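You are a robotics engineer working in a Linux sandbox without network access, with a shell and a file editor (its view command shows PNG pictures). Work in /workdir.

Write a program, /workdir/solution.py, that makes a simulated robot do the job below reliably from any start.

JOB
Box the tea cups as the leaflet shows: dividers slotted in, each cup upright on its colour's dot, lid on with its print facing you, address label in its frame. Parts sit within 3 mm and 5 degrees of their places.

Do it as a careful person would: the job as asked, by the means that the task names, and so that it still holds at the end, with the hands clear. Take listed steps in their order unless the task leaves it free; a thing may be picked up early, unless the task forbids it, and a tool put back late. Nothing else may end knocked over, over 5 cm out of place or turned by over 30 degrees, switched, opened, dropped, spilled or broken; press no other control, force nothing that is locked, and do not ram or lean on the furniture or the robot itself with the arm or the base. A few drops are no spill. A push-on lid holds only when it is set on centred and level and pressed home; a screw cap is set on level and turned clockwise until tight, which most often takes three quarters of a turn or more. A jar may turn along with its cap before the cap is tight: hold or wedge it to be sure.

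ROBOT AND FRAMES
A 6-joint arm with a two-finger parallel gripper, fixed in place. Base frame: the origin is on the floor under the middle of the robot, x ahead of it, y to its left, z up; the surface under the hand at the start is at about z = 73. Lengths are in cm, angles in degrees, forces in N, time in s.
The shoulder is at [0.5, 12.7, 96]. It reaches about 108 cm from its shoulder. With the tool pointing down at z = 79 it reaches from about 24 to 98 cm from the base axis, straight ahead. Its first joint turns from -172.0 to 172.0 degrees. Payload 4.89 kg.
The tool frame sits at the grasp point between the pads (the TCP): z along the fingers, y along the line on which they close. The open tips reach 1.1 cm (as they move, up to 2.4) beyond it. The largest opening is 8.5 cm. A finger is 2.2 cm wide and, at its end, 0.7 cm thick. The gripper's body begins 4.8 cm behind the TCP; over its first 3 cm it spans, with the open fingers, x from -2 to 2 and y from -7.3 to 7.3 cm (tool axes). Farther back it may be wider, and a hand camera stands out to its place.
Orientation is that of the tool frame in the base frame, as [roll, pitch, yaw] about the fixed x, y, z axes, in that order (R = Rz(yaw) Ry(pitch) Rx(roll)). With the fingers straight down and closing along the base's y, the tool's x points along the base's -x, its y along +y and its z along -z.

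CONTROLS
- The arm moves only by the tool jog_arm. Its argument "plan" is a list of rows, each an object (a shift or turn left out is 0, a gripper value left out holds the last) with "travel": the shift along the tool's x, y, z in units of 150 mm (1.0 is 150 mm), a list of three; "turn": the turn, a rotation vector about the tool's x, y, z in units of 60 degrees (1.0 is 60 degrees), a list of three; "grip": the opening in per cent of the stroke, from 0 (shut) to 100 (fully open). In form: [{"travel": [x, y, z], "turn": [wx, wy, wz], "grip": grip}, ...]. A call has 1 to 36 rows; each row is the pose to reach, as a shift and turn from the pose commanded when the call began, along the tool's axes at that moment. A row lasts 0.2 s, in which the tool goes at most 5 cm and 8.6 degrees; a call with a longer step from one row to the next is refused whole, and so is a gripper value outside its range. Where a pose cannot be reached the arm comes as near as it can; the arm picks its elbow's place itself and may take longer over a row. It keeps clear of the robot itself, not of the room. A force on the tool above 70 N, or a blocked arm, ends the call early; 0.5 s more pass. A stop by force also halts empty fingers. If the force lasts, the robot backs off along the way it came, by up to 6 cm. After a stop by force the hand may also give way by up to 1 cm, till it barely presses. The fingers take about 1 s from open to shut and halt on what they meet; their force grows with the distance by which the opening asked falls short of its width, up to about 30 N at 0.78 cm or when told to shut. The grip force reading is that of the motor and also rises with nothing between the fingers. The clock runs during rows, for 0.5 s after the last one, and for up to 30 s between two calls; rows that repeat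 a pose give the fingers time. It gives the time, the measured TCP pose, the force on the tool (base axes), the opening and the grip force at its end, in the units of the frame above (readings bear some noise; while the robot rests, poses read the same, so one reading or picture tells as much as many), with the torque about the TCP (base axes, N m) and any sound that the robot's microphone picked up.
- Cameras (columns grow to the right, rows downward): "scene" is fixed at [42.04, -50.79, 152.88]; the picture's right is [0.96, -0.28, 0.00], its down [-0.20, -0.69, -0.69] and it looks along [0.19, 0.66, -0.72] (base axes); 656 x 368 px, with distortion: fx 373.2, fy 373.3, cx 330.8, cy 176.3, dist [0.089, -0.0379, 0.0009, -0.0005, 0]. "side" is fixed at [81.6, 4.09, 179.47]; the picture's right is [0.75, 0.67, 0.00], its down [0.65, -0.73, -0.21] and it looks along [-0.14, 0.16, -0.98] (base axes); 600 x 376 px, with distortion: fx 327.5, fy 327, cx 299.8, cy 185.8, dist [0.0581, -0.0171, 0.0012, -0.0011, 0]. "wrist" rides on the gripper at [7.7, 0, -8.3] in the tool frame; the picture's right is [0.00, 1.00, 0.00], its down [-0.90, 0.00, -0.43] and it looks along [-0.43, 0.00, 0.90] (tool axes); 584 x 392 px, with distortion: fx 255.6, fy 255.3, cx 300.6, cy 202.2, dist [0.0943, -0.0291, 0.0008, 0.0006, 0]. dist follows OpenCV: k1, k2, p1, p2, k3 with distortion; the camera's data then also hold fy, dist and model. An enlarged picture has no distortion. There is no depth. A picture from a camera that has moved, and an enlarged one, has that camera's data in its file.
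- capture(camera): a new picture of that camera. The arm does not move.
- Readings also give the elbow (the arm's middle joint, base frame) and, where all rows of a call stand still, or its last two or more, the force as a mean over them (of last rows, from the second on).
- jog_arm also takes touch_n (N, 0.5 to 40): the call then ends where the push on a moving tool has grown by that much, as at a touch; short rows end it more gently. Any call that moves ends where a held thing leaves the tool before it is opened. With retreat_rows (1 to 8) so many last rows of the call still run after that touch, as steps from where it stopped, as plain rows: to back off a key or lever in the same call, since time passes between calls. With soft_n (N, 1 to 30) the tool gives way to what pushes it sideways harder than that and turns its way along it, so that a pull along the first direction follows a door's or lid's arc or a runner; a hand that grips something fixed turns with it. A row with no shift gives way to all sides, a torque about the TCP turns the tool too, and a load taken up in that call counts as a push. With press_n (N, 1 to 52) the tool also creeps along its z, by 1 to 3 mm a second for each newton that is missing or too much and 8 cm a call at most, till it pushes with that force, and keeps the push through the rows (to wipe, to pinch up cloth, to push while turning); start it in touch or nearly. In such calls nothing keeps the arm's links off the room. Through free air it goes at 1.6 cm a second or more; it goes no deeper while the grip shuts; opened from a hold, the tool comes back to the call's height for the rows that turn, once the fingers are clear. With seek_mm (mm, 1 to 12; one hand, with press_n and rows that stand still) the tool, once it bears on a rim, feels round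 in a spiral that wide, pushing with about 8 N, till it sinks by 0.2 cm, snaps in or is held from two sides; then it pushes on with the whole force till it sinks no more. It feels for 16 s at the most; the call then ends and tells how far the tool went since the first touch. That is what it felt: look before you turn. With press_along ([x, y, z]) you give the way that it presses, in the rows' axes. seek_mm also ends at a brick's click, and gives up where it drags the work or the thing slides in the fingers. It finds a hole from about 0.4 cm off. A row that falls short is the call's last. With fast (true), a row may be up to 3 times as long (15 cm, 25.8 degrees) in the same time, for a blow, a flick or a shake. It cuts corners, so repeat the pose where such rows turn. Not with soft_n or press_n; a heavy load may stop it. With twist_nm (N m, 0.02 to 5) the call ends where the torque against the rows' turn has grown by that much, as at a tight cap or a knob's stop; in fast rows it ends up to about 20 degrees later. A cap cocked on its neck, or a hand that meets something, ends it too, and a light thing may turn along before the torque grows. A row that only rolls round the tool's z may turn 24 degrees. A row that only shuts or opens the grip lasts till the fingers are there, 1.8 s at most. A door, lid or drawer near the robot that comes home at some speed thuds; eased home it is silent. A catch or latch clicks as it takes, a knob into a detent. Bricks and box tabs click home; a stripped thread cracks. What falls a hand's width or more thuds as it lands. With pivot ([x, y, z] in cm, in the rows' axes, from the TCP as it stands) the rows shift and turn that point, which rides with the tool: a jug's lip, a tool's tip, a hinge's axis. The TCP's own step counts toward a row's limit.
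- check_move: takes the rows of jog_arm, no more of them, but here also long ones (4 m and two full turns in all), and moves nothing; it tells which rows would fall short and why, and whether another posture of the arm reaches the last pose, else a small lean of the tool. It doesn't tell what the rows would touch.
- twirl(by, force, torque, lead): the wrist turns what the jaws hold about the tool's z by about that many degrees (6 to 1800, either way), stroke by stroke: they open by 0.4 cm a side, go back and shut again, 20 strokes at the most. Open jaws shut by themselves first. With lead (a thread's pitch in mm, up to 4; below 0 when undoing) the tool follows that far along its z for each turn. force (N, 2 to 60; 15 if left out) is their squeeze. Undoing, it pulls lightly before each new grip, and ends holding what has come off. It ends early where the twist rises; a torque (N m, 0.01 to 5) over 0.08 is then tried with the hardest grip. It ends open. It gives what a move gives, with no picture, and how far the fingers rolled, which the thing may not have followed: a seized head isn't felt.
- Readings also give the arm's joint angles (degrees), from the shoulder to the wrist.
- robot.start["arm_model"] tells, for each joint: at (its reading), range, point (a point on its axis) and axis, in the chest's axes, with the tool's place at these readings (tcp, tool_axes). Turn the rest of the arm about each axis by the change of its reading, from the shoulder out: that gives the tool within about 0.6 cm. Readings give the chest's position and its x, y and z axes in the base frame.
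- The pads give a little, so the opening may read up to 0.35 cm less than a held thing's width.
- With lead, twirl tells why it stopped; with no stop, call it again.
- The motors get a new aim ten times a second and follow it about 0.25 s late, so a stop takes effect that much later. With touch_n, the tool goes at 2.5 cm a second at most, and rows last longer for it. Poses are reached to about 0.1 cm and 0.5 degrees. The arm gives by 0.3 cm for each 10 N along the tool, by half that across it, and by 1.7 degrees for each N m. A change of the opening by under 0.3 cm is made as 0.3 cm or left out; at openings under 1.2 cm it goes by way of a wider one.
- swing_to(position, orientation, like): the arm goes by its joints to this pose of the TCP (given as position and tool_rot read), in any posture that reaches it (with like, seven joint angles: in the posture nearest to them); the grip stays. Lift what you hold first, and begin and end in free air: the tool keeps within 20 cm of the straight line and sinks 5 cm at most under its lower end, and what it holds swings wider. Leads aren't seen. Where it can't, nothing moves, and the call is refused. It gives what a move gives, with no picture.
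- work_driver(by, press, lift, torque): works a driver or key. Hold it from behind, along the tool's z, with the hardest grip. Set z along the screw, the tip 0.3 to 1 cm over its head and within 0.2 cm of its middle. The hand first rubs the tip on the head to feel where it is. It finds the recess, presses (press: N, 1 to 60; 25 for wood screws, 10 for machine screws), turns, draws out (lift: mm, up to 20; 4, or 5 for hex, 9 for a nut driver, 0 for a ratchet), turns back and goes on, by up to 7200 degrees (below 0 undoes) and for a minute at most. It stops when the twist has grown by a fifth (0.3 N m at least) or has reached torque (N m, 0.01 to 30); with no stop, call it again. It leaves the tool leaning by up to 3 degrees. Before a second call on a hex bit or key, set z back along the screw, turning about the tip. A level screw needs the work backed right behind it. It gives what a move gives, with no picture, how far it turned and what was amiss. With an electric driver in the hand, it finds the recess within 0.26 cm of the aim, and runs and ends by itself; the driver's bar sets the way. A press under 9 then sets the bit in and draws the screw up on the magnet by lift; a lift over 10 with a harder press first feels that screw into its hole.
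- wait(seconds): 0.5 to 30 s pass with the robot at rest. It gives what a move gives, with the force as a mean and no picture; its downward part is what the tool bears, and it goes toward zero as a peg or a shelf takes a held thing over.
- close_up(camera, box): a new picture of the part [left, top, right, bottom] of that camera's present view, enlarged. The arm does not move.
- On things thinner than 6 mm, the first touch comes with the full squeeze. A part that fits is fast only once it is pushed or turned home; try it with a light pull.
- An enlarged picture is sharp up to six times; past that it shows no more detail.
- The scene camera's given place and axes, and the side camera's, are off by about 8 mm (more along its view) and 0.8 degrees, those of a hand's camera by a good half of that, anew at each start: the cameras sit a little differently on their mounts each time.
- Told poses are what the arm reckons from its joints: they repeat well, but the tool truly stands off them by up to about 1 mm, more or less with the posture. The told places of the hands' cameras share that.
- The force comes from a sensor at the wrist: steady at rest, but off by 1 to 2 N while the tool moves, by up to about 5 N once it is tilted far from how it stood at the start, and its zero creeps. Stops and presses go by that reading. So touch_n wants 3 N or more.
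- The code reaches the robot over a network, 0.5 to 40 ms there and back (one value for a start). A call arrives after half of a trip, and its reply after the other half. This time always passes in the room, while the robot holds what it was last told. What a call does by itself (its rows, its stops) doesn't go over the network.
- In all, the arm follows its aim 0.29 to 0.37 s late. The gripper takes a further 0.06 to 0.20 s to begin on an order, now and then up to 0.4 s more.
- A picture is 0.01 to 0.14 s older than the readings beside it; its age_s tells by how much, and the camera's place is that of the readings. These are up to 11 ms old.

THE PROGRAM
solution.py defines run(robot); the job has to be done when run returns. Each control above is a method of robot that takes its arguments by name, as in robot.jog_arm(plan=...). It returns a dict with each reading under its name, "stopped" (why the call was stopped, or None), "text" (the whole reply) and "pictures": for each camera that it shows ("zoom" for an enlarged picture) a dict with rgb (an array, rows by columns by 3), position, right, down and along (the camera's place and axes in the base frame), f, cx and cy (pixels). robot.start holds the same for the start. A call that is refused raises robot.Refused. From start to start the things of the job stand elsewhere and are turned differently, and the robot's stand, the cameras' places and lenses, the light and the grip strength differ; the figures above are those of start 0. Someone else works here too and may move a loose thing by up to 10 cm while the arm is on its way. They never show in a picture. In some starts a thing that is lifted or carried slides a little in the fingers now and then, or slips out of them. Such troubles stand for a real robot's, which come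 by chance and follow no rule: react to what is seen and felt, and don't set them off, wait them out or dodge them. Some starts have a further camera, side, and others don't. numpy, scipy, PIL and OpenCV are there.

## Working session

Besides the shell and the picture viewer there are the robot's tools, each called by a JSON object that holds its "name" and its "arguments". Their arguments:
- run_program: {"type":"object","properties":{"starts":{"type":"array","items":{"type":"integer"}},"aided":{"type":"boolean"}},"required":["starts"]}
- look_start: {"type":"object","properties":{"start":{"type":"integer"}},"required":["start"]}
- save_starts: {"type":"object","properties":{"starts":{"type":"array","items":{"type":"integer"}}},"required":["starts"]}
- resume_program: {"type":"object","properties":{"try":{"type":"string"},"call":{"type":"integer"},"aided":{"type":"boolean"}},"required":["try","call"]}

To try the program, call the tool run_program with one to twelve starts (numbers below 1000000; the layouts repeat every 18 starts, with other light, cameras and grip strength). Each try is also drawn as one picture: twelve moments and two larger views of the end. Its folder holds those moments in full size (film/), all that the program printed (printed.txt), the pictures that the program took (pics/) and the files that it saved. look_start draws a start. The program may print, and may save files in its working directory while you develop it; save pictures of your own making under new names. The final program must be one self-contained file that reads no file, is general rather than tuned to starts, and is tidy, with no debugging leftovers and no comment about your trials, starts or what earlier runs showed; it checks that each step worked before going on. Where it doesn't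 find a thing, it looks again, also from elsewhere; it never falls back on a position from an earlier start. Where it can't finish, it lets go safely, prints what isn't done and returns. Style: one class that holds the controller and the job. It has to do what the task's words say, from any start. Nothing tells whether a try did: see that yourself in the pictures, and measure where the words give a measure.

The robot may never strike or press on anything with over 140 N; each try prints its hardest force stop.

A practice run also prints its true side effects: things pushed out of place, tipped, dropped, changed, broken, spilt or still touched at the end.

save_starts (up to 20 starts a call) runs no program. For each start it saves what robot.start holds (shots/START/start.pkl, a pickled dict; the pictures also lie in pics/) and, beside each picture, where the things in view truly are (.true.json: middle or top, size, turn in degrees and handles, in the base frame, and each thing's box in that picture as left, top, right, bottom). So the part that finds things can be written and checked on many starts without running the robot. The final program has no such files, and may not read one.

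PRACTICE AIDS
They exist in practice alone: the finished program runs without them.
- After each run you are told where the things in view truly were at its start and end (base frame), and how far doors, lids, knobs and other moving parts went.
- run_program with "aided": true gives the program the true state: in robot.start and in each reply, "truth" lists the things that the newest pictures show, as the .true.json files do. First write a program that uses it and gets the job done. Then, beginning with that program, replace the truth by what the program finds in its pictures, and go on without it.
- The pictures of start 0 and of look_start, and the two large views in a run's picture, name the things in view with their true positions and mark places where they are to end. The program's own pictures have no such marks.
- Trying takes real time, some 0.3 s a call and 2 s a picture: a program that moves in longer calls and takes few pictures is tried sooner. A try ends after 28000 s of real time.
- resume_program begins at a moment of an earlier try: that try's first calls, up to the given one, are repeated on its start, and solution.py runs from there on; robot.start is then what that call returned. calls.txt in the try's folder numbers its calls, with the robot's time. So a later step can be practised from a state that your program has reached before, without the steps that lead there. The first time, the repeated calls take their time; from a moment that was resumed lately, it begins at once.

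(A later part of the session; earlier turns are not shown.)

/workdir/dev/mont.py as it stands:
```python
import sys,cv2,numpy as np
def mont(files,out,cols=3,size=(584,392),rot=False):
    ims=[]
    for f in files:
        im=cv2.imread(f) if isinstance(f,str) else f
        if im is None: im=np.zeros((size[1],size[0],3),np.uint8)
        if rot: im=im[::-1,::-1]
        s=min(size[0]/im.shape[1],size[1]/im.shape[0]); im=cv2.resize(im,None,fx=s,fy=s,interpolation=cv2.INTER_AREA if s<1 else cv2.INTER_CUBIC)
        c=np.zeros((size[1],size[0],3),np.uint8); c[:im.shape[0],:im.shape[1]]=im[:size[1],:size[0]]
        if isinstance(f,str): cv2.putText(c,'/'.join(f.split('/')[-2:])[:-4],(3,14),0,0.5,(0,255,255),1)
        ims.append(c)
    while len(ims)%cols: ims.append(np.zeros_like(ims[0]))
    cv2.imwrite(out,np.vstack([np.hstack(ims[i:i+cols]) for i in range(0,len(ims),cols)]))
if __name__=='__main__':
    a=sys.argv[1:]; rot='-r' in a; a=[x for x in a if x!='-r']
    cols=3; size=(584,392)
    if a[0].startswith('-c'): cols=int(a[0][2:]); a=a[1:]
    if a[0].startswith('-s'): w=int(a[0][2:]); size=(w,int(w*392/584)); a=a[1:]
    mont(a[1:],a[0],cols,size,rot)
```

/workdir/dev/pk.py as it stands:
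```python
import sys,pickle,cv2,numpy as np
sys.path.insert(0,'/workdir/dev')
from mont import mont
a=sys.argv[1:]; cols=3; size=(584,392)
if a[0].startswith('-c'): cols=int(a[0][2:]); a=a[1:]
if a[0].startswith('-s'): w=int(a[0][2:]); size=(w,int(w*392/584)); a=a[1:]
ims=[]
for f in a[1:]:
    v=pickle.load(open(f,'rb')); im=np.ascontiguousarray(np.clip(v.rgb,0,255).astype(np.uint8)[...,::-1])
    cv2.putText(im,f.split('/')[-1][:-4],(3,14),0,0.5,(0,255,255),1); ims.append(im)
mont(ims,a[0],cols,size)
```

View /workdir/v/m.png

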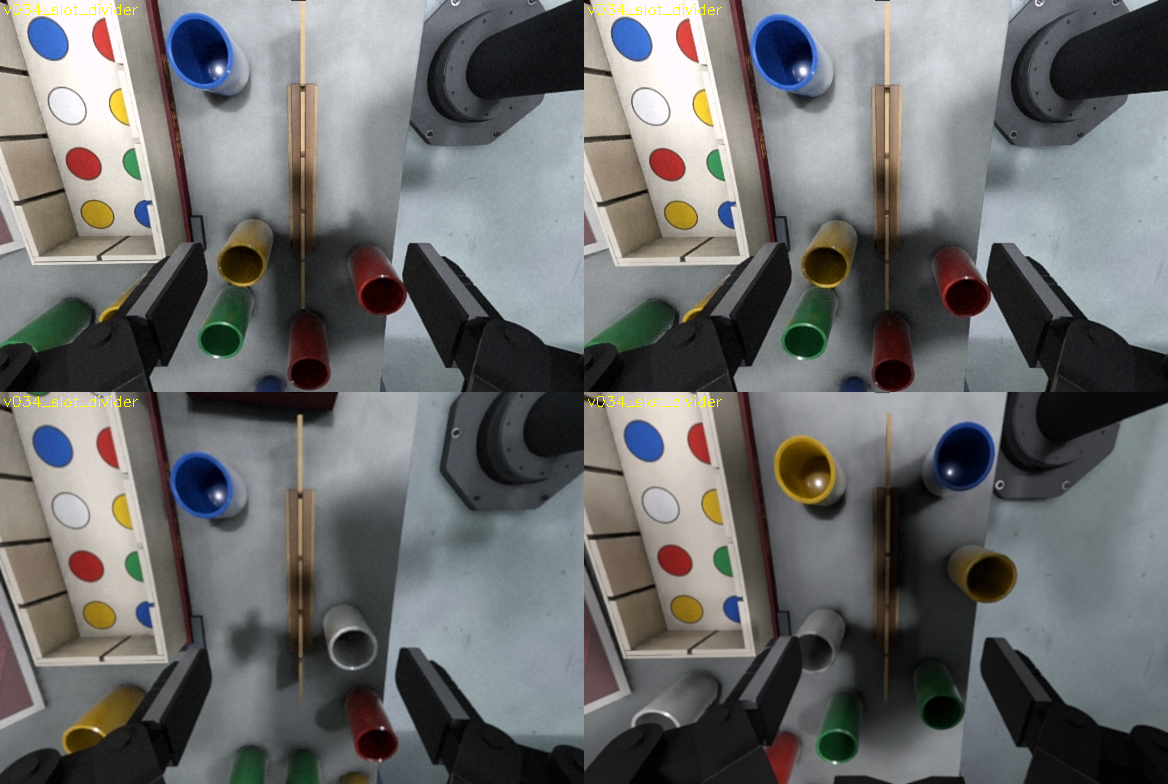

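```bash
cd /workdir && sed -n '/> slot_divider 25/,/> slot_divider 10/p' runs/017_start5/log.txt | cut -c1-260 | head -40; echo; sed -n '/> pack_cup 9/,$p' runs/017_start5/log.txt | grep -n '' | sed -n '/> close_lid/,+34p' | cut -c1-260 | head -50
```

```text
> slot_divider 25.00 [67.46, 27.06, 78.2] 89.63 #32
    #33 t 55.5 18  [50.0, 33.59, 89.7] [179.7, -8.1, -89.8] F [0.4, -0.2, 1.1] M [0.03, 0.05, 0.0] o 8.51 0.1 
  look slot_divider #34
  = measure_divider {place=[49.95, 33.08, 77.38] yaw=89.66 length=25.00 score=1.13 extra=0.03 strength=[0.18, 0.16]}
    #35 t 57.2 5  [49.91, 33.03, 81.14] [-180.0, -0.1, -90.4] F [-0.2, 0.1, 0.3] M [-0.01, -0.03, 0.01] o 1.76 0.1 
> lower [49.95, 33.08, 78.09] R[-180.0, 0.0, -90.0] #35
    #36 t 59.3 7 {'touch_n': 5} [49.94, 33.06, 78.1] [-179.9, -0.1, -90.4] F [0.3, 0.3, 0.6] M [-0.05, 0.04, 0.02] o 1.76 0.0 
< lower 0.01
    #37 t 61.1 3  [49.96, 33.06, 78.1] [-179.9, -0.1, -90.3] F [0.52, 0.34, 0.58] M [-0.06, 0.0, 0.06] o 0.29 38.1 
  look slot_divider #38
    #39 t 62.9 4  [49.93, 33.03, 80.6] [-179.9, -0.1, -90.4] F [-0.1, 0.0, -0.6] M [-0.01, -0.03, 0.0] o 0.0 34.7 stopped in row 4: the held thing left the tool; the commanded pose is now the measured one
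    #40 t 66.7 16  [67.5, 27.06, 84.13] [180.0, -0.1, -90.4] F [0.2, 0.2, 0.2] M [-0.03, 0.02, 0.01] o 0.0 35.0 
  look slot_divider #41
> lower [67.46, 27.06, 78.81] R[-180.0, 0.0, -90.0] #41
    #42 t 71.0 18 {'touch_n': 4} [67.43, 27.06, 78.79] [-179.9, -0.1, -90.4] F [0.2, 0.0, 0.4] M [-0.01, 0.02, 0.02] o 0.0 34.5 
< lower -0.02
    #43 t 72.6 3  [67.43, 27.06, 78.79] [-179.9, -0.1, -90.4] F [0.21, 0.05, 0.3] M [-0.01, 0.03, 0.01] o 1.6 0.2 
    #44 t 73.9 3  [67.42, 27.06, 82.8] [-179.9, -0.1, -90.4] F [-0.4, 0.0, -0.3] M [-0.02, -0.06, 0.0] o 1.6 0.0 
  look slot_divider #45
> slot_divider 10.30 [67.41, 19.71, 78.2] -0.37 #45

94:> close_lid #269
95:> measure_lid [48.71, 0.83, 79.8] #269
96:    #270 t 414.5 15  [51.99, 0.78, 95.97] [180.0, -11.8, 179.9] F [0.0, -0.2, 0.3] M [0.02, -0.01, -0.01] o 8.48 0.0 
97:  look measure_lid #271
98:  = fit_level {place=[48.86, 0.78, 79.8] yaw=268.71 share=1.00}
99:< measure_lid {place=[48.86, 0.78, 79.8] yaw=268.71 share=1.00}
100:    #272 t 418.8 15  [48.81, 0.75, 86.88] [180.0, -0.1, -91.5] F [0.4, 0.3, 0.7] M [-0.04, 0.05, 0.03] o 4.48 0.0 
101:  look close_lid #273
102:> lower [48.86, 0.78, 82.93] R[-180.0, 0.0, -91.0] #273
103:    #274 t 421.1 8 {'touch_n': 5} [48.84, 0.75, 82.88] [180.0, -0.1, -91.5] F [0.1, -0.3, 0.7] M [0.06, 0.01, 0.01] o 4.48 0.1 
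104:< lower -0.05
105:    #275 t 423.1 3  [48.83, 0.75, 82.9] [180.0, -0.1, -91.0] F [-0.03, -0.1, 1.11] M [-0.46, -0.05, -0.08] o 1.34 42.6 
106:  look close_lid #276
107:    #277 t 429.0 26  [67.4, 27.08, 91.73] [-179.7, 0.0, -90.6] F [0.3, -0.2, -0.9] M [0.03, 0.04, 0.02] o 1.34 42.9 
108:  look close_lid #278
109:> lower [67.46, 27.06, 83.83] #278
110:    #279 t 431.9 20 {'touch_n': 4} [67.41, 27.07, 88.12] [-179.7, 0.0, -90.6] F [-0.4, 0.0, -1.3] M [-0.01, -0.04, 0.01] o 1.34 42.3 stopped in row 11: the force on the tool changed by as much as was asked; the commanded pose now lies on the r
111:< lower 4.29
112:!! close_lid the lid did not go down
113:> stand_clear #279
114:> lower [67.41, 27.07, 75.9] #279
115:    #280 t 434.8 31 {'touch_n': 4} [67.43, 27.07, 84.11] [-179.8, 0.0, -90.5] F [0.3, 0.0, -0.8] M [-0.01, 0.03, 0.02] o 1.34 42.8 stopped in row 12: the force on the tool changed by as much as was asked; the commanded pose now lies on the r
116:< lower 8.21
117:    #281 t 436.5 3  [67.43, 27.08, 84.12] [-179.7, 0.0, -90.5] F [0.18, 0.11, 0.18] M [-0.01, 0.01, 0.01] o 2.59 0.1 
118:    #282 t 438.1 5  [67.4, 27.06, 90.92] [-179.7, 0.0, -90.5] F [0.0, -0.2, 0.0] M [0.02, -0.01, 0.0] o 2.59 0.1 
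119:> close_lid #282
120:> measure_lid [48.86, 0.78, 79.8] #282
121:    #283 t 441.4 13  [52.3, 0.75, 95.96] [179.9, -12.2, -180.0] F [0.5, 0.0, 0.9] M [-0.01, 0.04, 0.0] o 8.51 0.0 
122:  look measure_lid #284
123:!! close_lid the lid is not where it was seen
124:> stand_clear #284
125:    #285 t 443.2 3  [52.3, 0.74, 95.96] [179.9, -12.2, -179.9] F [0.48, -0.29, 0.9] M [0.05, 0.02, -0.01] o 8.51 0.1 
126:    #286 t 444.1 1  [52.3, 0.75, 95.96] [179.9, -12.2, -179.9] F [0.5, -0.28, 0.84] M [0.05, 0.02, -0.01] o 8.51 0.1 
127:> close_lid #286
128:> survey False #286
182:> close_lid #334
183:> survey False #334
184:    #335 t 509.4 22  [53.65, -2.84, 106.07] [180.0, -7.8, -179.8] F [0.0, 0.2, 0.6] M [-0.03, -0.01, 0.0] o 8.51 0.0 
185:  look survey #336
186:    #337 t 511.4 7  [53.73, 17.2, 106.1] [-179.9, -7.8, -179.8] F [0.0, -0.8, 0.6] M [0.1, -0.03, -0.01] o 8.51 0.1 
187:  look survey #338
188:    #339 t 513.5 7  [53.85, 37.13, 106.07] [-179.9, -7.8, -179.8] F [0.5, -0.8, 0.4] M [0.09, 0.04, -0.01] o 8.51 0.0 
189:  look survey #340
190:    #341 t 515.6 7  [53.98, 57.14, 106.18] [-180.0, -8.1, -179.8] F [0.6, -0.8, 1.2] M [0.11, 0.04, -0.01] o 8.51 0.1 
191:  look survey #342
192:    #343 t 517.4 6  [70.83, 54.93, 105.73] [-180.0, 1.9, 180.0] F [-0.4, -0.1, 0.3] M [0.0, -0.07, -0.01] o 8.51 0.0 
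193:  look survey #344
194:    #345 t 519.5 7  [77.32, 36.73, 106.08] [179.8, -8.1, -179.9] F [0.3, 0.0, 0.6] M [-0.01, 0.03, -0.01] o 8.51 0.0 
195:  look survey #346
196:    #347 t 521.6 7  [77.65, 16.97, 106.11] [179.8, -8.1, -179.9] F [0.3, -0.1, 0.3] M [0.0, 0.04, 0.01] o 8.51 0.0 
```

```bash
cd /workdir && awk '/#22[0-9] /,/#246 /' runs/017_start5/log.txt | cut -c1-330 | head -70; echo ------; awk '/#88 /,/#110 /' runs/017_start8/log.txt | cut -c1-260 | head -40
```

```text
    #220 t 343.9 3  [54.83, 49.26, 84.07] [180.0, -0.1, 134.8] F [0.0, 0.6, 0.7] M [-0.09, 0.0, 0.03] o 6.02 0.1 
  look take_cup #221
> note_cups view [54.77, 49.28, 79.1] #221
< note_cups {place=[54.76, 49.28, 79.1] colour=green share=0.90 score=0.80 n=1}
    #222 t 344.8 1  [54.82, 49.23, 83.04] [180.0, -0.1, 134.8] F [0.2, 0.2, 0.5] M [-0.04, 0.02, 0.03] o 6.02 0.1 
> lower [54.76, 49.28, 79.53] R[180.0, 0.0, 135.0] #222
    #223 t 347.1 8 {'touch_n': 5} [54.83, 49.32, 79.59] [180.0, -0.1, 134.8] F [0.5, -0.2, 0.8] M [0.02, 0.07, 0.02] o 6.02 0.2 
< lower 0.06
    #224 t 348.9 3  [54.83, 49.32, 79.59] [180.0, -0.1, 134.8] F [0.46, -0.02, 0.87] M [-0.01, 0.07, 0.02] o 4.13 41.1 
  look take_cup #225
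< take_cup [-0.0, 0.0, 0.43]
> put_cup [-0.0, 0.0, 0.43] [65.04, 31.98, 80.4] R[180.0, 0.0, 135.0] #225
    #226 t 352.3 13  [65.01, 31.94, 88.33] [180.0, -0.1, 134.5] F [0.2, 0.3, -0.3] M [-0.04, 0.04, 0.01] o 4.13 41.7 
  look put_cup #227
> lower [65.04, 31.98, 80.53] #227
    #228 t 356.4 16 {'touch_n': 4} [65.08, 31.97, 80.8] [-180.0, -0.1, 134.4] F [0.2, -0.1, 0.6] M [0.0, 0.01, 0.01] o 4.13 41.0 stopped in row 16: the force on the tool changed by as much as was asked; the commanded pose now lies on the r
< lower 0.27
    #229 t 357.9 3  [65.08, 31.97, 80.81] [-180.0, -0.1, 134.4] F [0.19, -0.15, 0.24] M [0.02, 0.04, 0.02] o 4.93 0.1 
    #230 t 359.1 3  [65.03, 31.95, 85.26] [-180.0, -0.1, 134.4] F [0.1, 0.0, 0.1] M [0.0, 0.02, 0.0] o 4.93 0.0 
  look put_cup #231
> pack_cup 9 #231
> take_cup {place=[90.87, 52.46, 79.1] colour=blue share=0.49 score=0.75 n=3} #231
> plan_cup_grip {place=[90.87, 52.46, 79.1] colour=blue share=0.49 score=0.75 n=3} #231
< plan_cup_grip R[-180.0, 20.0, -135.0]
    #232 t 363.8 19  [88.91, 50.72, 90.1] [-179.4, 20.1, -134.9] F [-5.4, 0.6, 7.8] M [-0.37, -0.28, -0.18] o 8.51 0.0 
  look take_cup #233
> note_cups view [90.87, 52.46, 79.1] #233
< note_cups {place=[90.78, 52.67, 79.1] colour=blue share=0.85 score=0.90 n=1}
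> plan_cup_grip {place=[90.78, 52.67, 79.1] colour=blue share=0.85 score=0.90 n=1} #233
< plan_cup_grip R[-180.0, 20.0, -135.0]
    #234 t 365.0 4  [89.39, 51.79, 88.8] [-176.8, 21.0, -135.0] F [-4.3, 9.3, 8.6] M [-1.05, -0.13, -0.42] o 6.75 1.3 stopped in row 3: the force on the tool passed its limit at 70 N (the readings are from after the stop); the c
!! take_cup a move ended early (stopped in row 3: the force on the tool passed its limit at 70 N (the readings are from after the stop); the commanded pose is now the measured one)
!! pack_cup a move ended early (stopped in row 3: the force on the tool passed its limit at 70 N (the readings are from after the stop); the commanded pose is now the measured one)
> stand_clear #234
    #235 t 366.0 3  [89.88, 51.48, 89.39] [-175.5, 21.3, -134.8] F [-7.47, 3.28, 12.06] M [-0.18, 0.04, -0.02] o 6.75 0.0 stopped in row 3: the force on the tool passed its limit at 70 N (the readings are from after the stop); the c
    #236 t 367.1 2  [89.86, 51.48, 90.83] [-175.9, 21.3, -135.0] F [-0.7, 1.0, -1.5] M [-0.08, -0.03, -0.06] o 6.72 0.1 
> pack_cup 9 #236
> take_cup {place=[90.78, 52.67, 79.1] colour=blue share=0.85 score=0.90 n=1} #236
> plan_cup_grip {place=[90.78, 52.67, 79.1] colour=blue share=0.85 score=0.90 n=1} #236
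< plan_cup_grip R[-180.0, 20.0, -135.0]
    #237 t 368.2 2  [88.73, 51.03, 90.24] [-179.1, 20.2, -134.6] F [-3.3, 4.4, 6.6] M [-0.49, -0.49, -0.04] o 8.51 0.0 
  look take_cup #238
> note_cups view [90.78, 52.67, 79.1] #238
< note_cups {place=[90.7, 52.64, 79.1] colour=blue share=0.79 score=0.89 n=1}
> plan_cup_grip {place=[90.7, 52.64, 79.1] colour=blue share=0.79 score=0.89 n=1} #238
< plan_cup_grip R[-180.0, 20.0, -135.0]
    #239 t 369.4 4  [89.64, 51.58, 87.19] [-179.0, 20.1, -135.2] F [0.8, 0.6, -2.3] M [-0.07, 0.02, 0.01] o 6.08 0.0 stopped in row 4: the force on the tool passed its limit at 70 N (the readings are from after the stop); the c
!! take_cup a move ended early (stopped in row 4: the force on the tool passed its limit at 70 N (the readings are from after the stop); the commanded pose is now the measured one)
!! pack_cup a move ended early (stopped in row 4: the force on the tool passed its limit at 70 N (the readings are from after the stop); the commanded pose is now the measured one)
> stand_clear #239
    #240 t 370.7 3  [89.63, 51.68, 88.39] [-178.6, 20.8, -135.2] F [0.15, 0.79, -1.0] M [-0.07, -0.01, 0.0] o 6.27 0.1 
    #241 t 371.9 3  [89.37, 51.54, 92.07] [-178.6, 20.8, -135.2] F [-0.1, 1.2, -1.5] M [-0.09, -0.06, -0.04] o 6.27 0.1 
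> pack_cup 9 #241
> take_cup {place=[90.7, 52.64, 79.1] colour=blue share=0.79 score=0.89 n=1} #241
> plan_cup_grip {place=[90.7, 52.64, 79.1] colour=blue share=0.79 score=0.89 n=1} #241
< plan_cup_grip R[-180.0, 20.0, -135.0]
    #242 t 373.0 2  [88.8, 50.88, 89.7] [-179.8, 19.9, -135.0] F [-0.9, 2.7, -0.8] M [-0.18, -0.08, 0.0] o 8.48 0.1 
  look take_cup #243
> note_cups view [90.7, 52.64, 79.1] #243
< note_cups {place=[90.74, 52.68, 79.1] colour=blue share=0.85 score=0.90 n=1}
> plan_cup_grip {place=[90.74, 52.68, 79.1] colour=blue share=0.85 score=0.90 n=1} #243
< plan_cup_grip R[-180.0, 20.0, -135.0]
    #244 t 374.4 3  [90.37, 52.4, 83.52] [179.6, 20.0, -135.2] F [-0.2, 0.6, -1.3] M [-0.02, -0.08, 0.01] o 5.95 0.0 
  look take_cup #245
> note_cups view [90.74, 52.68, 79.1] #245
< note_cups {place=[90.73, 52.67, 79.1] colour=blue share=0.92 score=0.89 n=1}
    #246 t 375.3 1  [90.38, 52.38, 82.53] [179.6, 20.0, -135.2] F [0.0, 0.1, -0.9] M [0.04, -0.03, 0.04] o 5.95 0.1 
------
    #88 t 151.4 4  [96.04, -14.78, 81.12] [179.9, 0.1, 90.0] F [-0.3, -0.6, -0.1] M [0.04, -0.05, 0.02] o 1.8 0.1 
> lower [96.01, -14.79, 78.17] R[-180.0, 0.0, 90.0] #88
    #89 t 153.2 6 {'touch_n': 5} [95.99, -14.76, 78.15] [179.9, 0.1, 90.0] F [-0.3, -0.1, -0.1] M [0.0, -0.07, 0.01] o 1.8 0.1 
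< lower -0.02
    #90 t 155.0 3  [95.99, -14.76, 78.15] [179.9, 0.1, 90.0] F [-0.24, -0.32, 0.15] M [0.04, -0.08, 0.02] o 0.29 32.6 
  look slot_divider #91
    #92 t 156.5 4  [96.0, -14.76, 80.68] [179.9, 0.1, 90.0] F [0.2, -0.4, -0.9] M [0.06, 0.0, 0.01] o 0.36 0.0 
    #93 t 157.1 22  [96.02, -14.76, 82.94] [179.7, 0.1, 90.0] F [-0.2, -0.3, -0.2] M [0.05, -0.03, 0.0] o 0.0 29.6 stopped in row 2: the held thing left the tool; the commanded pose is now the measured one
!! slot_divider a move ended early (stopped in row 2: the held thing left the tool; the commanded pose is now the measured one)
> stand_clear #93
    #94 t 158.7 3  [96.0, -14.74, 82.89] [179.9, 0.1, 90.0] F [-0.13, -0.36, -0.3] M [0.03, -0.07, 0.03] o 1.21 0.2 
    #95 t 160.5 6  [94.35, -14.45, 90.86] [179.9, 0.1, 90.0] F [-0.1, -0.4, -0.4] M [0.05, -0.03, 0.0] o 1.21 0.0 
> slot_divider 10.30 [87.51, 14.34, 78.28] 0.14 #95
> survey False #95
    #96 t 165.1 15  [73.85, -23.05, 106.18] [-179.9, -7.8, -179.8] F [-0.3, -0.4, -0.4] M [0.06, -0.07, 0.02] o 8.51 0.0 
  look survey #97
    #98 t 167.2 7  [73.84, -3.01, 106.22] [-179.9, -7.8, -179.9] F [-0.5, -0.6, -0.2] M [0.07, -0.1, 0.02] o 8.51 0.0 
  look survey #99
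    #100 t 169.2 7  [73.81, 16.93, 106.19] [180.0, -8.2, -179.9] F [-1.0, -0.9, 0.0] M [0.12, -0.16, 0.04] o 8.51 0.1 
  look survey #101
    #102 t 171.3 7  [73.74, 36.91, 106.2] [180.0, -8.2, -179.9] F [-0.8, -0.7, 0.1] M [0.09, -0.16, 0.02] o 8.51 0.0 
  look survey #103
    #104 t 173.1 6  [88.13, 36.99, 104.52] [-179.9, 11.9, 180.0] F [-0.2, -0.1, -1.0] M [-0.01, -0.07, 0.01] o 8.51 0.1 
  look survey #105
    #106 t 175.4 8  [89.43, 16.33, 105.76] [179.8, 2.2, 179.7] F [-0.3, -0.3, -0.2] M [0.05, -0.09, 0.02] o 8.51 0.0 
  look survey #107
    #108 t 177.5 7  [91.14, -2.94, 105.85] [-180.0, 1.9, -179.8] F [-0.5, -0.1, -0.3] M [-0.01, -0.06, 0.02] o 8.51 0.1 
  look survey #109
    #110 t 179.6 7  [90.49, -23.01, 105.28] [179.8, 6.8, -180.0] F [-0.1, 0.0, -0.5] M [0.0, -0.04, 0.0] o 8.51 0.1 
```

```bash
cd /workdir && awk '/#269 /,/#277 /' runs/017_start8/log.txt | cut -c1-260 | head -40; echo ------; awk '/#194 /,/#204 /' runs/017_start12/log.txt | cut -c1-260 | head -40; echo -----;  awk '/#332 /,/#339 /' runs/017_start12/log.txt | cut -c1-260 | head -40; grep -c . runs/017_start8/calls.txt; sed -n '273,275p' runs/017_start8/calls.txt | cut -c1-300
```

```text
    #269 t 411.2 1  [85.45, 33.69, 83.06] [-179.9, 0.0, 135.1] F [-0.3, -0.3, -0.5] M [0.01, -0.07, 0.03] o 5.99 0.1 
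> lower [85.52, 33.74, 79.6] R[180.0, 0.0, 135.0] #269
    #270 t 413.2 7 {'touch_n': 5} [85.49, 33.74, 79.56] [-179.9, 0.0, 135.1] F [-0.4, -0.5, -0.2] M [0.04, -0.11, 0.03] o 5.99 0.0 
< lower -0.04
    #271 t 415.0 3  [85.5, 33.74, 79.59] [-179.9, 0.0, 135.1] F [-0.31, -0.26, -0.08] M [-0.01, -0.11, 0.03] o 4.03 36.8 
  look take_cup #272
< take_cup [-0.0, 0.0, 0.43]
> put_cup [-0.0, 0.0, 0.43] [85.05, 16.79, 80.48] R[180.0, 0.0, 135.0] #272
    #273 t 416.4 12  [85.47, 33.28, 88.27] [179.9, 0.0, 135.1] F [-0.1, -0.1, -0.6] M [0.0, -0.01, 0.04] o 0.0 9.8 stopped in row 5: the held thing left the tool; the commanded pose is now the measured one
!! put_cup a move ended early (stopped in row 5: the held thing left the tool; the commanded pose is now the measured one)
!! pack_cup a move ended early (stopped in row 5: the held thing left the tool; the commanded pose is now the measured one)
> stand_clear #273
    #274 t 418.1 3  [85.48, 33.27, 88.31] [179.9, 0.0, 135.1] F [-0.13, -0.26, -0.43] M [-0.01, -0.04, 0.01] o 1.21 0.1 
    #275 t 419.2 2  [85.46, 33.3, 90.92] [179.9, 0.0, 135.1] F [-0.1, -0.3, -1.0] M [0.02, -0.03, 0.01] o 1.21 0.0 
> pack_cup 9 #275
> survey False #275
    #276 t 424.8 20  [73.8, -23.03, 106.23] [-179.9, -7.8, -180.0] F [-1.0, -0.4, -0.2] M [0.05, -0.16, 0.02] o 8.51 0.0 
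  look survey #277
    #278 t 426.9 7  [73.81, -3.02, 106.2] [-179.9, -7.9, -180.0] F [-0.2, -1.1, -0.1] M [0.14, -0.07, 0.0] o 8.51 0.0 
  look survey #279
    #280 t 428.9 7  [73.71, 16.96, 106.17] [-179.9, -7.9, -180.0] F [-0.7, -0.8, -0.4] M [0.12, -0.14, 0.0] o 8.51 0.1 
  look survey #281
    #282 t 430.9 7  [73.72, 36.96, 106.2] [180.0, -8.2, -180.0] F [-0.4, -0.6, -0.2] M [0.07, -0.09, 0.0] o 8.51 0.1 
  look survey #283
    #284 t 432.8 6  [88.09, 36.99, 104.56] [179.8, 11.9, 179.9] F [0.2, -0.2, -1.2] M [0.01, -0.01, 0.0] o 8.51 0.0 
  look survey #285
    #286 t 435.0 8  [89.41, 16.33, 105.87] [180.0, 2.2, -179.9] F [0.1, 0.0, -0.8] M [-0.01, -0.01, 0.0] o 8.51 0.1 
  look survey #287
    #288 t 437.1 7  [91.14, -2.93, 105.8] [-180.0, 2.1, -179.9] F [-0.1, -0.3, -0.8] M [0.0, -0.05, 0.0] o 8.51 0.0 
  look survey #289
    #290 t 439.1 7  [90.5, -22.97, 105.29] [179.9, 6.8, 179.7] F [0.0, -0.2, -0.5] M [0.01, -0.02, -0.01] o 8.51 0.1 
  look survey #291
< [] {place=[69.53, -15.51, 79.88] yaw=99.00 score=1.54} {place=[99.03, 5.04, 73.48] yaw=1.00 score=0.74}
> survey True #291
    #292 t 444.8 10  [64.91, -33.07, 112.08] [-179.9, -8.0, -180.0] F [-0.7, 0.0, 0.1] M [-0.01, -0.13, 0.02] o 8.51 0.1 
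  look survey #293
    #294 t 446.8 7  [64.82, -13.05, 112.14] [-179.8, -8.1, -180.0] F [-0.5, -0.6, 0.2] M [0.06, -0.11, 0.0] o 8.51 0.0 
  look survey #295
    #296 t 448.8 7  [64.81, 6.98, 112.14] [-179.8, -8.1, -180.0] F [-0.6, -0.8, -0.1] M [0.11, -0.1, 0.01] o 8.51 0.1 
  look survey #297
------
    #194 t 305.4 1  [63.05, 55.97, 83.13] [180.0, -0.2, -134.9] F [0.1, -0.2, 0.3] M [0.04, 0.0, 0.01] o 5.99 0.0 
> lower [63.06, 55.97, 79.59] R[-180.0, 0.0, -135.0] #194
    #195 t 307.6 8 {'touch_n': 5} [63.06, 55.98, 79.57] [180.0, -0.2, -134.9] F [0.3, 0.1, 0.5] M [-0.01, 0.04, 0.01] o 5.99 0.1 
< lower -0.02
    #196 t 309.4 3  [63.05, 55.99, 79.58] [-179.9, -0.2, -134.9] F [0.2, 0.35, 0.12] M [-0.06, 0.03, 0.01] o 4.08 28.0 
  look take_cup #197
< take_cup [-0.0, 0.0, 0.43]
> put_cup [-0.0, 0.0, 0.43] [89.85, 31.85, 80.46] R[-180.0, 0.0, -134.0] #197
    #198 t 311.4 20  [69.07, 50.55, 88.33] [179.8, -0.3, -134.8] F [0.1, 0.1, 0.1] M [-0.02, 0.02, 0.0] o 0.89 1.2 stopped in row 8: the held thing left the tool; the commanded pose is now the measured one
!! put_cup a move ended early (stopped in row 8: the held thing left the tool; the commanded pose is now the measured one)
!! pack_cup a move ended early (stopped in row 8: the held thing left the tool; the commanded pose is now the measured one)
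> stand_clear #198
    #199 t 312.6 3  [69.1, 50.51, 88.33] [-180.0, -0.2, -134.9] F [-0.02, -0.03, 0.15] M [0.04, 0.0, -0.01] o 0.0 20.7 
    #200 t 313.6 2  [69.12, 50.53, 90.94] [-180.0, -0.2, -134.9] F [0.1, 0.1, -0.6] M [-0.01, 0.01, -0.02] o 0.0 20.4 
> pack_cup 4 #200
> take_cup {place=[89.76, 42.64, 79.16] colour=yellow share=0.45 score=0.83 n=5} #200
> plan_cup_grip {place=[89.76, 42.64, 79.16] colour=yellow share=0.45 score=0.83 n=5} #200
< plan_cup_grip R[-180.0, 10.0, -125.0]
    #201 t 315.9 8  [89.01, 41.47, 90.29] [180.0, 10.0, -125.0] F [-0.7, 0.1, 0.0] M [-0.01, -0.1, -0.03] o 8.53 0.2 
  look take_cup #202
> note_cups view [89.76, 42.64, 79.16] #202
< note_cups {place=[89.76, 42.55, 79.16] colour=yellow share=0.88 score=0.87 n=1}
> plan_cup_grip {place=[89.76, 42.55, 79.16] colour=yellow share=0.88 score=0.87 n=1} #202
< plan_cup_grip R[-180.0, 10.0, -125.0]
    #203 t 317.3 3  [89.66, 42.38, 83.81] [180.0, 10.0, -125.0] F [-0.1, -0.2, -0.3] M [0.04, -0.01, 0.0] o 6.05 0.1 
  look take_cup #204
> note_cups view [89.76, 42.55, 79.16] #204
< note_cups {place=[89.78, 42.57, 79.16] colour=yellow share=0.98 score=0.90 n=1}
    #205 t 318.1 1  [89.66, 42.37, 82.88] [180.0, 10.0, -125.0] F [0.8, 0.2, -0.2] M [-0.01, 0.13, 0.02] o 6.05 0.0 
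> lower [89.66, 42.39, 79.36] R[-180.0, 10.0, -125.0] #205
    #206 t 320.3 8 {'touch_n': 5} [89.65, 42.39, 79.34] [180.0, 10.0, -125.0] F [0.2, 0.4, -0.2] M [-0.04, 0.03, 0.0] o 6.05 0.1 
< lower -0.02
    #207 t 322.2 3  [89.64, 42.39, 79.35] [180.0, 10.0, -125.0] F [0.16, 0.01, -0.27] M [0.04, 0.01, 0.01] o 4.05 28.8 
  look take_cup #208
< take_cup [-0.18, 0.0, 0.24]
> free_spot [89.76, 42.64, 79.16] #208
< free_spot [78.3, 42.94, 79.16]
> put_cup [-0.18, 0.0, 0.24] [78.3, 42.94, 79.16] R[180.0, 10.0, -125.0] #208
    #209 t 324.8 10  [78.14, 42.78, 88.15] [180.0, 10.0, -125.0] F [0.0, -0.3, -1.0] M [0.06, 0.0, 0.01] o 4.05 28.9 
  look put_cup #210
-----
    #332 t 511.0 3  [72.22, 0.19, 83.03] [179.8, 0.0, -93.8] F [-0.02, -0.09, -0.06] M [-0.05, 0.03, -0.01] o 1.4 28.5 
  look close_lid #333
    #334 t 516.2 23  [87.55, 22.01, 91.69] [180.0, 0.0, -89.5] F [-0.1, -0.8, -1.3] M [0.12, -0.02, 0.0] o 1.4 29.0 
  look close_lid #335
> lower [87.5, 22.03, 83.89] #335
    #336 t 518.6 20 {'touch_n': 4} [87.56, 22.02, 88.93] [179.9, 0.0, -89.5] F [-0.2, 0.3, -0.2] M [-0.11, 0.07, 0.01] o 1.4 29.3 stopped in row 9: the force on the tool changed by as much as was asked; the commanded pose now lies on the ro
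< lower 5.04
!! close_lid the lid did not go down
> stand_clear #336
> lower [87.56, 22.02, 75.96] #336
    #337 t 519.7 33 {'touch_n': 4} [87.53, 22.01, 88.82] [180.0, 0.0, -89.5] F [0.1, -0.3, -2.1] M [0.05, 0.01, 0.0] o 1.4 29.0 stopped in row 3: the force on the tool changed by as much as was asked; the commanded pose now lies on the ro
< lower 12.86
    #338 t 521.1 3  [87.53, 22.01, 88.93] [180.0, 0.1, -89.5] F [-0.18, -0.1, -0.49] M [-0.02, -0.02, 0.0] o 2.65 0.0 
    #339 t 522.1 2  [87.55, 22.02, 91.04] [-179.9, 0.1, -89.5] F [-0.2, -0.4, -0.5] M [0.08, -0.03, -0.02] o 2.65 0.0 
419
273 416.4 s jog_arm
274 418.1 s jog_arm
275 419.2 s jog_arm
```

View /workdir/runs/017_start8/film.png

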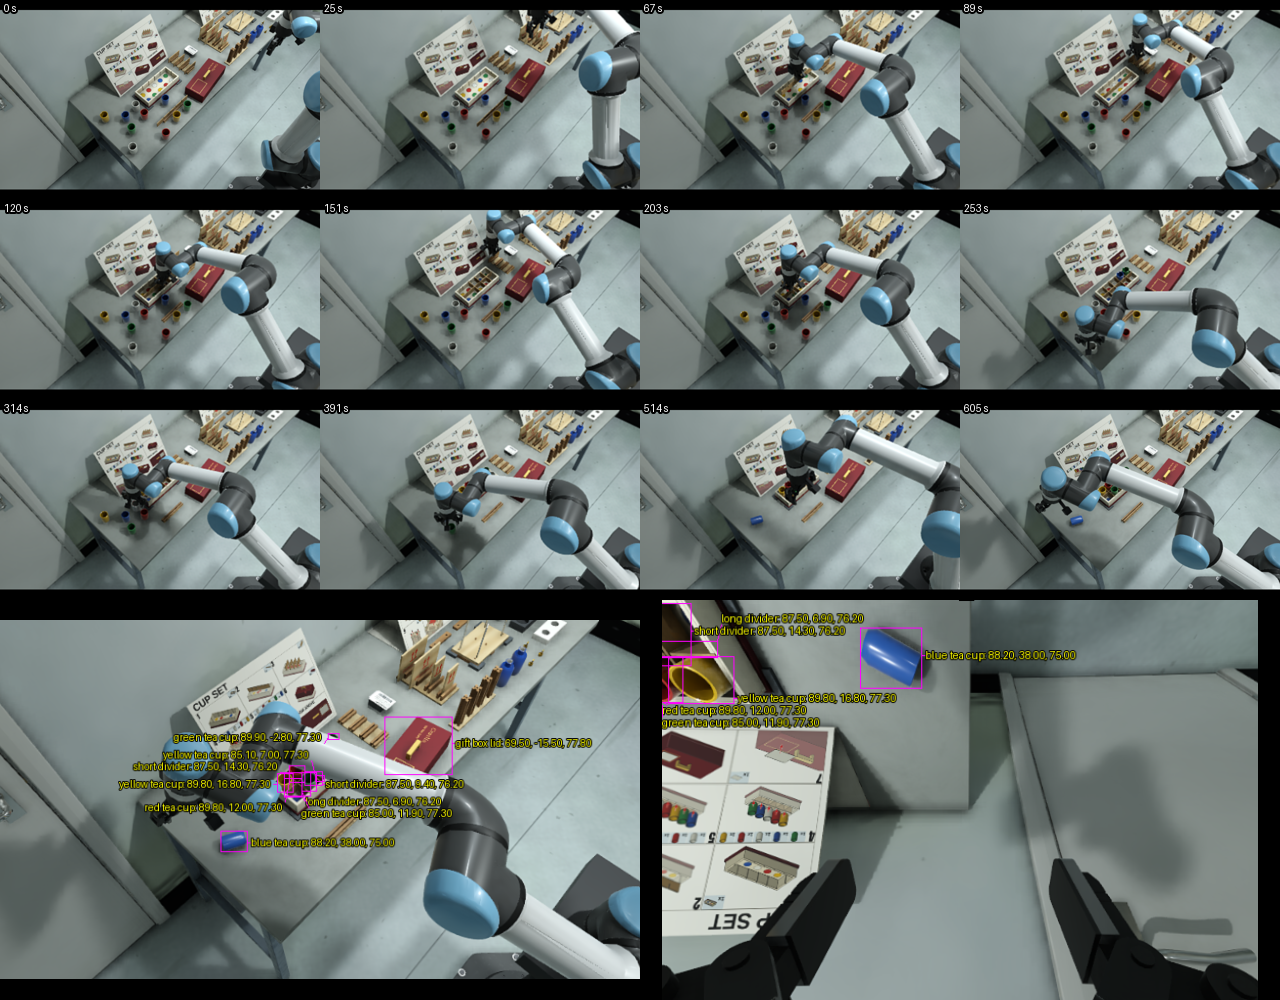

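```bash
cd /workdir && for s in 5 8 12; do echo start $s; grep -A1 -B0 'touch_n.: 4' runs/017_start$s/log.txt | grep '< lower' | awk '{printf "%s ",$3}'; echo; grep 'note_cups {' runs/017_start$s/log.txt | sed 's/.*place=\[//; s/\] colour=/ /; s/share=//; s/score.*//' | awk '{printf "%s%s %s %s | ",$1,$2,$4,$5}'; echo; done; grep -n 'survey' runs/017_start12/log.txt | grep '> '; sed -n '/> take_cup.*colour=white/,+8p' runs/017_start5/log.txt | cut -c1-200 | head -12
```

```text
start 5
-0.02 3.84 3.86 0.01 0.00 0.01 0.06 0.23 0.21 0.19 0.23 0.19 0.20 0.27 0.19 0.27 0.29 0.21 4.29 8.21 
44.67,45.21, green 0.90 | 44.7,45.21, green 1.00 | 44.85,23.61, blue 0.81 | 44.81,23.71, blue 0.85 | 56.55,39.04, white 0.71 | 56.57,39.02, white 0.73 | 62.51,55.08, red 1.00 | 62.5,55.06, red 1.00 | 41.77,32.19, yellow 0.94 | 41.77,32.19, yellow 0.90 | 71.01,46.53, white 1.00 | 71.01,46.53, white 0.98 | 59.53,63.96, red 1.00 | 59.53,63.97, red 0.96 | 55.88,24.52, yellow 0.75 | 55.94,24.54, yellow 0.67 | 54.77,49.28, green 0.85 | 54.76,49.28, green 0.90 | 90.78,52.67, blue 0.85 | 90.7,52.64, blue 0.79 | 90.74,52.68, blue 0.85 | 90.73,52.67, blue 0.92 | 58.63,53.0, blue 0.96 | 58.64,53.01, blue 0.94 | 
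start 8
0.25 0.02 -0.01 -0.08 0.02 0.25 0.18 0.22 0.13 0.24 0.18 0.24 0.34 0.22 0.22 
65.73,5.68, green 0.77 | 65.73,5.68, green 0.81 | 77.26,11.31, blue 1.00 | 77.27,11.29, blue 0.77 | 69.64,43.14, white 0.94 | 69.59,43.15, white 0.90 | 62.76,26.33, red 0.94 | 62.77,26.32, red 0.71 | 65.6,14.73, yellow 0.88 | 65.58,14.72, yellow 0.67 | 86.42,25.31, white 0.96 | 86.38,25.29, white 0.69 | 79.15,25.82, red 0.90 | 79.16,25.85, red 0.75 | 93.69,41.56, yellow 0.90 | 93.69,41.58, yellow 0.75 | 78.51,28.86, yellow 0.94 | 78.53,28.87, yellow 0.81 | 77.85,36.41, green 0.96 | 77.84,36.41, green 0.94 | 85.46,33.71, blue 0.96 | 85.52,33.74, blue 0.88 | 
start 12
0.52 0.00 2.13 -0.03 0.03 0.23 0.24 0.21 0.28 0.30 0.19 0.34 0.21 0.25 0.23 0.15 0.31 0.23 5.04 12.86 
69.8,52.29, green 1.00 | 69.81,52.33, green 0.88 | 76.94,20.23, blue 0.98 | 76.92,20.23, blue 0.96 | 65.49,33.09, white 0.94 | 65.48,33.09, white 1.00 | 62.76,43.3, red 0.90 | 62.77,43.25, red 0.98 | 63.03,55.9, yellow 0.98 | 63.06,55.97, yellow 0.81 | 89.76,42.55, yellow 0.88 | 89.78,42.57, yellow 0.98 | 78.28,42.87, yellow 0.96 | 78.29,42.88, yellow 1.00 | 78.15,59.55, white 1.00 | 78.17,59.56, white 0.81 | 78.27,44.81, white 0.96 | 78.3,44.81, white 1.00 | 70.5,58.47, red 1.00 | 70.51,58.56, red 0.90 | 63.98,54.75, yellow 1.00 | 63.96,54.78, yellow 1.00 | 76.27,51.66, green 1.00 | 76.22,51.68, green 1.00 | 90.6,57.31, blue 1.00 | 90.66,57.35, blue 0.94 | 78.17,53.81, blue 1.00 | 78.16,53.79, blue 1.00 | 
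19:> survey #16
47:> survey False #36
84:> survey False #65
632:> survey False #343
650:> survey True #359
687:> survey False #391
705:> survey True #407
> take_cup {place=[52.15, 26.25, 79.1] colour=white share=0.42 score=0.56 n=1} #129
> plan_cup_grip {place=[52.15, 26.25, 79.1] colour=white share=0.42 score=0.56 n=1} #129
< plan_cup_grip R[180.0, 0.0, 145.0]
    #130 t 220.1 12  [52.11, 26.24, 90.48] [179.9, 0.2, 144.9] F [0.4, -0.3, 0.1] M [0.04, 0.05, 0.02] o 8.48 0.1 
  look take_cup #131
> note_cups view [52.15, 26.25, 79.1] #131
!! take_cup a white cup is not where it was seen
!! pack_cup a white cup is not where it was seen
> stand_clear #131
> take_cup {place=[56.65, 39.08, 79.1] colour=white share=0.81 score=0.62 n=1} #133
> plan_cup_grip {place=[56.65, 39.08, 79.1] colour=white share=0.81 score=0.62 n=1} #133
< plan_cup_grip R[-180.0, 0.0, 155.0]
```

```bash
cd /workdir && ls runs/017_start12/ | tr '\n' ' ' | cut -c1-3000; python3 dev/pk.py -c3 -s480 v/m.png runs/017_start12/v0{58,61,65,72,75,79}_slot_divider.pkl  runs/017_start12/v{197_take_cup,333_close_lid,335_close_lid}.pkl
```

```text
calls.txt film film.png log.txt pics printed.txt solution.py state107.pkl state120.pkl state133.pkl state147.pkl state161.pkl state175.pkl state189.pkl state200.pkl state228.pkl state256.pkl state270.pkl state284.pkl state298.pkl state32.pkl state326.pkl state339.pkl state343.pkl state36.pkl state391.pkl state65.pkl state94.pkl v018_survey.pkl v020_survey.pkl v022_survey.pkl v024_survey.pkl v026_survey.pkl v028_survey.pkl v030_survey.pkl v032_survey.pkl v034_slot_divider.pkl v038_survey.pkl v040_survey.pkl v042_survey.pkl v044_survey.pkl v046_survey.pkl v048_survey.pkl v050_survey.pkl v052_survey.pkl v054_slot_divider.pkl v058_slot_divider.pkl v061_slot_divider.pkl v065_slot_divider.pkl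 v067_survey.pkl v069_survey.pkl v071_survey.pkl v073_survey.pkl v075_survey.pkl v077_survey.pkl v079_survey.pkl v081_survey.pkl v083_slot_divider.pkl v087_slot_divider.pkl v090_slot_divider.pkl v094_slot_divider.pkl v096_slot_divider.pkl v100_slot_divider.pkl v103_slot_divider.pkl v107_slot_divider.pkl v109_slot_divider.pkl v113_slot_divider.pkl v116_slot_divider.pkl v120_slot_divider.pkl v122_slot_divider.pkl v126_slot_divider.pkl v129_slot_divider.pkl v133_slot_divider.pkl v135_take_cup.pkl v137_take_cup.pkl v141_take_cup.pkl v143_put_cup.pkl v147_put_cup.pkl v149_take_cup.pkl v151_take_cup.pkl v155_take_cup.pkl v157_put_cup.pkl v161_put_cup.pkl v163_take_cup.pkl v165_take_cup.pkl v169_take_cup.pkl v171_put_cup.pkl v175_put_cup.pkl v177_take_cup.pkl v179_take_cup.pkl v183_take_cup.pkl v185_put_cup.pkl v189_put_cup.pkl v191_take_cup.pkl v193_take_cup.pkl v197_take_cup.pkl v202_take_cup.pkl v204_take_cup.pkl v208_take_cup.pkl v210_put_cup.pkl v214_put_cup.pkl v216_take_cup.pkl v218_take_cup.pkl v222_take_cup.pkl v224_put_cup.pkl v228_put_cup.pkl v230_take_cup.pkl v232_take_cup.pkl v236_take_cup.pkl v238_put_cup.pkl v242_put_cup.pkl v244_take_cup.pkl v246_take_cup.pkl v250_take_cup.pkl v252_put_cup.pkl v256_put_cup.pkl v258_take_cup.pkl v260_take_cup.pkl v264_take_cup.pkl v266_put_cup.pkl v270_put_cup.pkl v272_take_cup.pkl v274_take_cup.pkl v278_take_cup.pkl v280_put_cup.pkl v284_put_cup.pkl v286_take_cup.pkl v288_take_cup.pkl v292_take_cup.pkl v294_put_cup.pkl v298_put_cup.pkl v300_take_cup.pkl v302_take_cup.pkl v306_take_cup.pkl v308_put_cup.pkl v312_put_cup.pkl v314_take_cup.pkl v316_take_cup.pkl v320_take_cup.pkl v322_put_cup.pkl v326_put_cup.pkl v328_measure_lid.pkl v330_close_lid.pkl v333_close_lid.pkl v335_close_lid.pkl v341_measure_lid.pkl v345_survey.pkl v347_survey.pkl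 v349_survey.pkl v351_survey.pkl v353_survey.pkl v355_survey.pkl v357_survey.pkl v359_survey.pkl v361_survey.pkl v363_survey.pkl v365_survey.pkl v367_survey.pkl v369_survey.pkl v371_survey.pkl v373_survey.pkl v375_survey.pkl v377_survey.pkl v379_survey.pkl v381_survey.pkl v383_survey.pkl v385_survey.pkl v387_survey.pkl v389_survey.pkl v393_survey.pkl v395_survey.pkl v397_survey.pkl v399_survey.pkl v401_survey.pkl v403_survey.pkl v405_survey.pkl v407_survey.pkl v409_survey.pkl v411_survey.pklTraceback (most recent call last):
  File "/workdir/dev/pk.py", line 9, in <module>
    v=pickle.load(open(f,'rb')); im=np.ascontiguousarray(np.clip(v.rgb,0,255).astype(np.uint8)[...,::-1])
                  ~~~~^^^^^^^^
FileNotFoundError: [Errno 2] No such file or directory: 'runs/017_start12/v072_slot_divider.pkl'
```

```bash
cd /workdir && python3 dev/pk.py -c3 -s480 v/m.png runs/017_start12/v0{58,61,65,87,90,94}_slot_divider.pkl  runs/017_start12/v{308_put_cup,333_close_lid,335_close_lid}.pkl; awk '/#97 /,/#108 /' runs/017_start12/log.txt | cut -c1-200
```

```text
    #97 t 156.9 5  [91.43, 0.3, 81.16] [-179.9, 0.1, 90.5] F [-0.2, -0.5, 0.0] M [0.08, -0.04, 0.0] o 1.81 0.0 
> lower [91.42, 0.28, 78.15] R[180.0, 0.0, 91.0] #97
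    #98 t 158.9 7 {'touch_n': 5} [91.4, 0.29, 78.19] [-179.9, 0.1, 90.5] F [0.3, -0.1, 0.4] M [0.02, 0.03, 0.0] o 1.81 0.0 
< lower 0.04
    #99 t 160.7 3  [91.44, 0.29, 78.2] [-180.0, 0.1, 90.5] F [1.75, -0.2, 0.34] M [0.02, 0.0, -0.03] o 0.27 23.9 
  look slot_divider #100
    #101 t 162.2 4  [91.45, 0.3, 80.71] [-179.9, 0.1, 90.5] F [0.5, 0.3, -0.8] M [-0.02, 0.07, -0.02] o 0.27 24.0 
    #102 t 166.8 20  [85.33, 19.54, 84.14] [-180.0, 0.0, -179.7] F [-0.3, -0.2, 0.2] M [0.05, -0.05, 0.0] o 0.27 24.0 
  look slot_divider #103
> lower [85.32, 19.56, 78.87] R[-180.0, 0.0, -179.0] #103
    #104 t 170.0 18 {'touch_n': 4} [85.35, 19.56, 81.0] [-180.0, 0.2, -179.2] F [0.0, 0.2, -0.4] M [0.03, 0.05, -0.02] o 0.27 23.5 stopped in row 13: the force on the tool changed by as much as was as
< lower 2.13
    #105 t 171.6 3  [85.35, 19.56, 81.0] [-180.0, 0.2, -179.2] F [0.22, -0.26, -0.39] M [0.08, 0.02, -0.01] o 1.59 0.1 
    #106 t 172.8 3  [85.26, 19.5, 85.02] [-180.0, 0.3, -179.2] F [-0.3, -0.2, -0.2] M [0.05, -0.04, -0.03] o 1.59 0.1 
  look slot_divider #107
> slot_divider 10.30 [87.47, 24.48, 78.26] 0.55 #107
    #108 t 176.9 17  [82.54, -3.64, 84.94] [-179.9, -8.1, 90.0] F [-0.5, 0.0, 0.0] M [0.01, -0.07, 0.0] o 8.53 0.0 
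```

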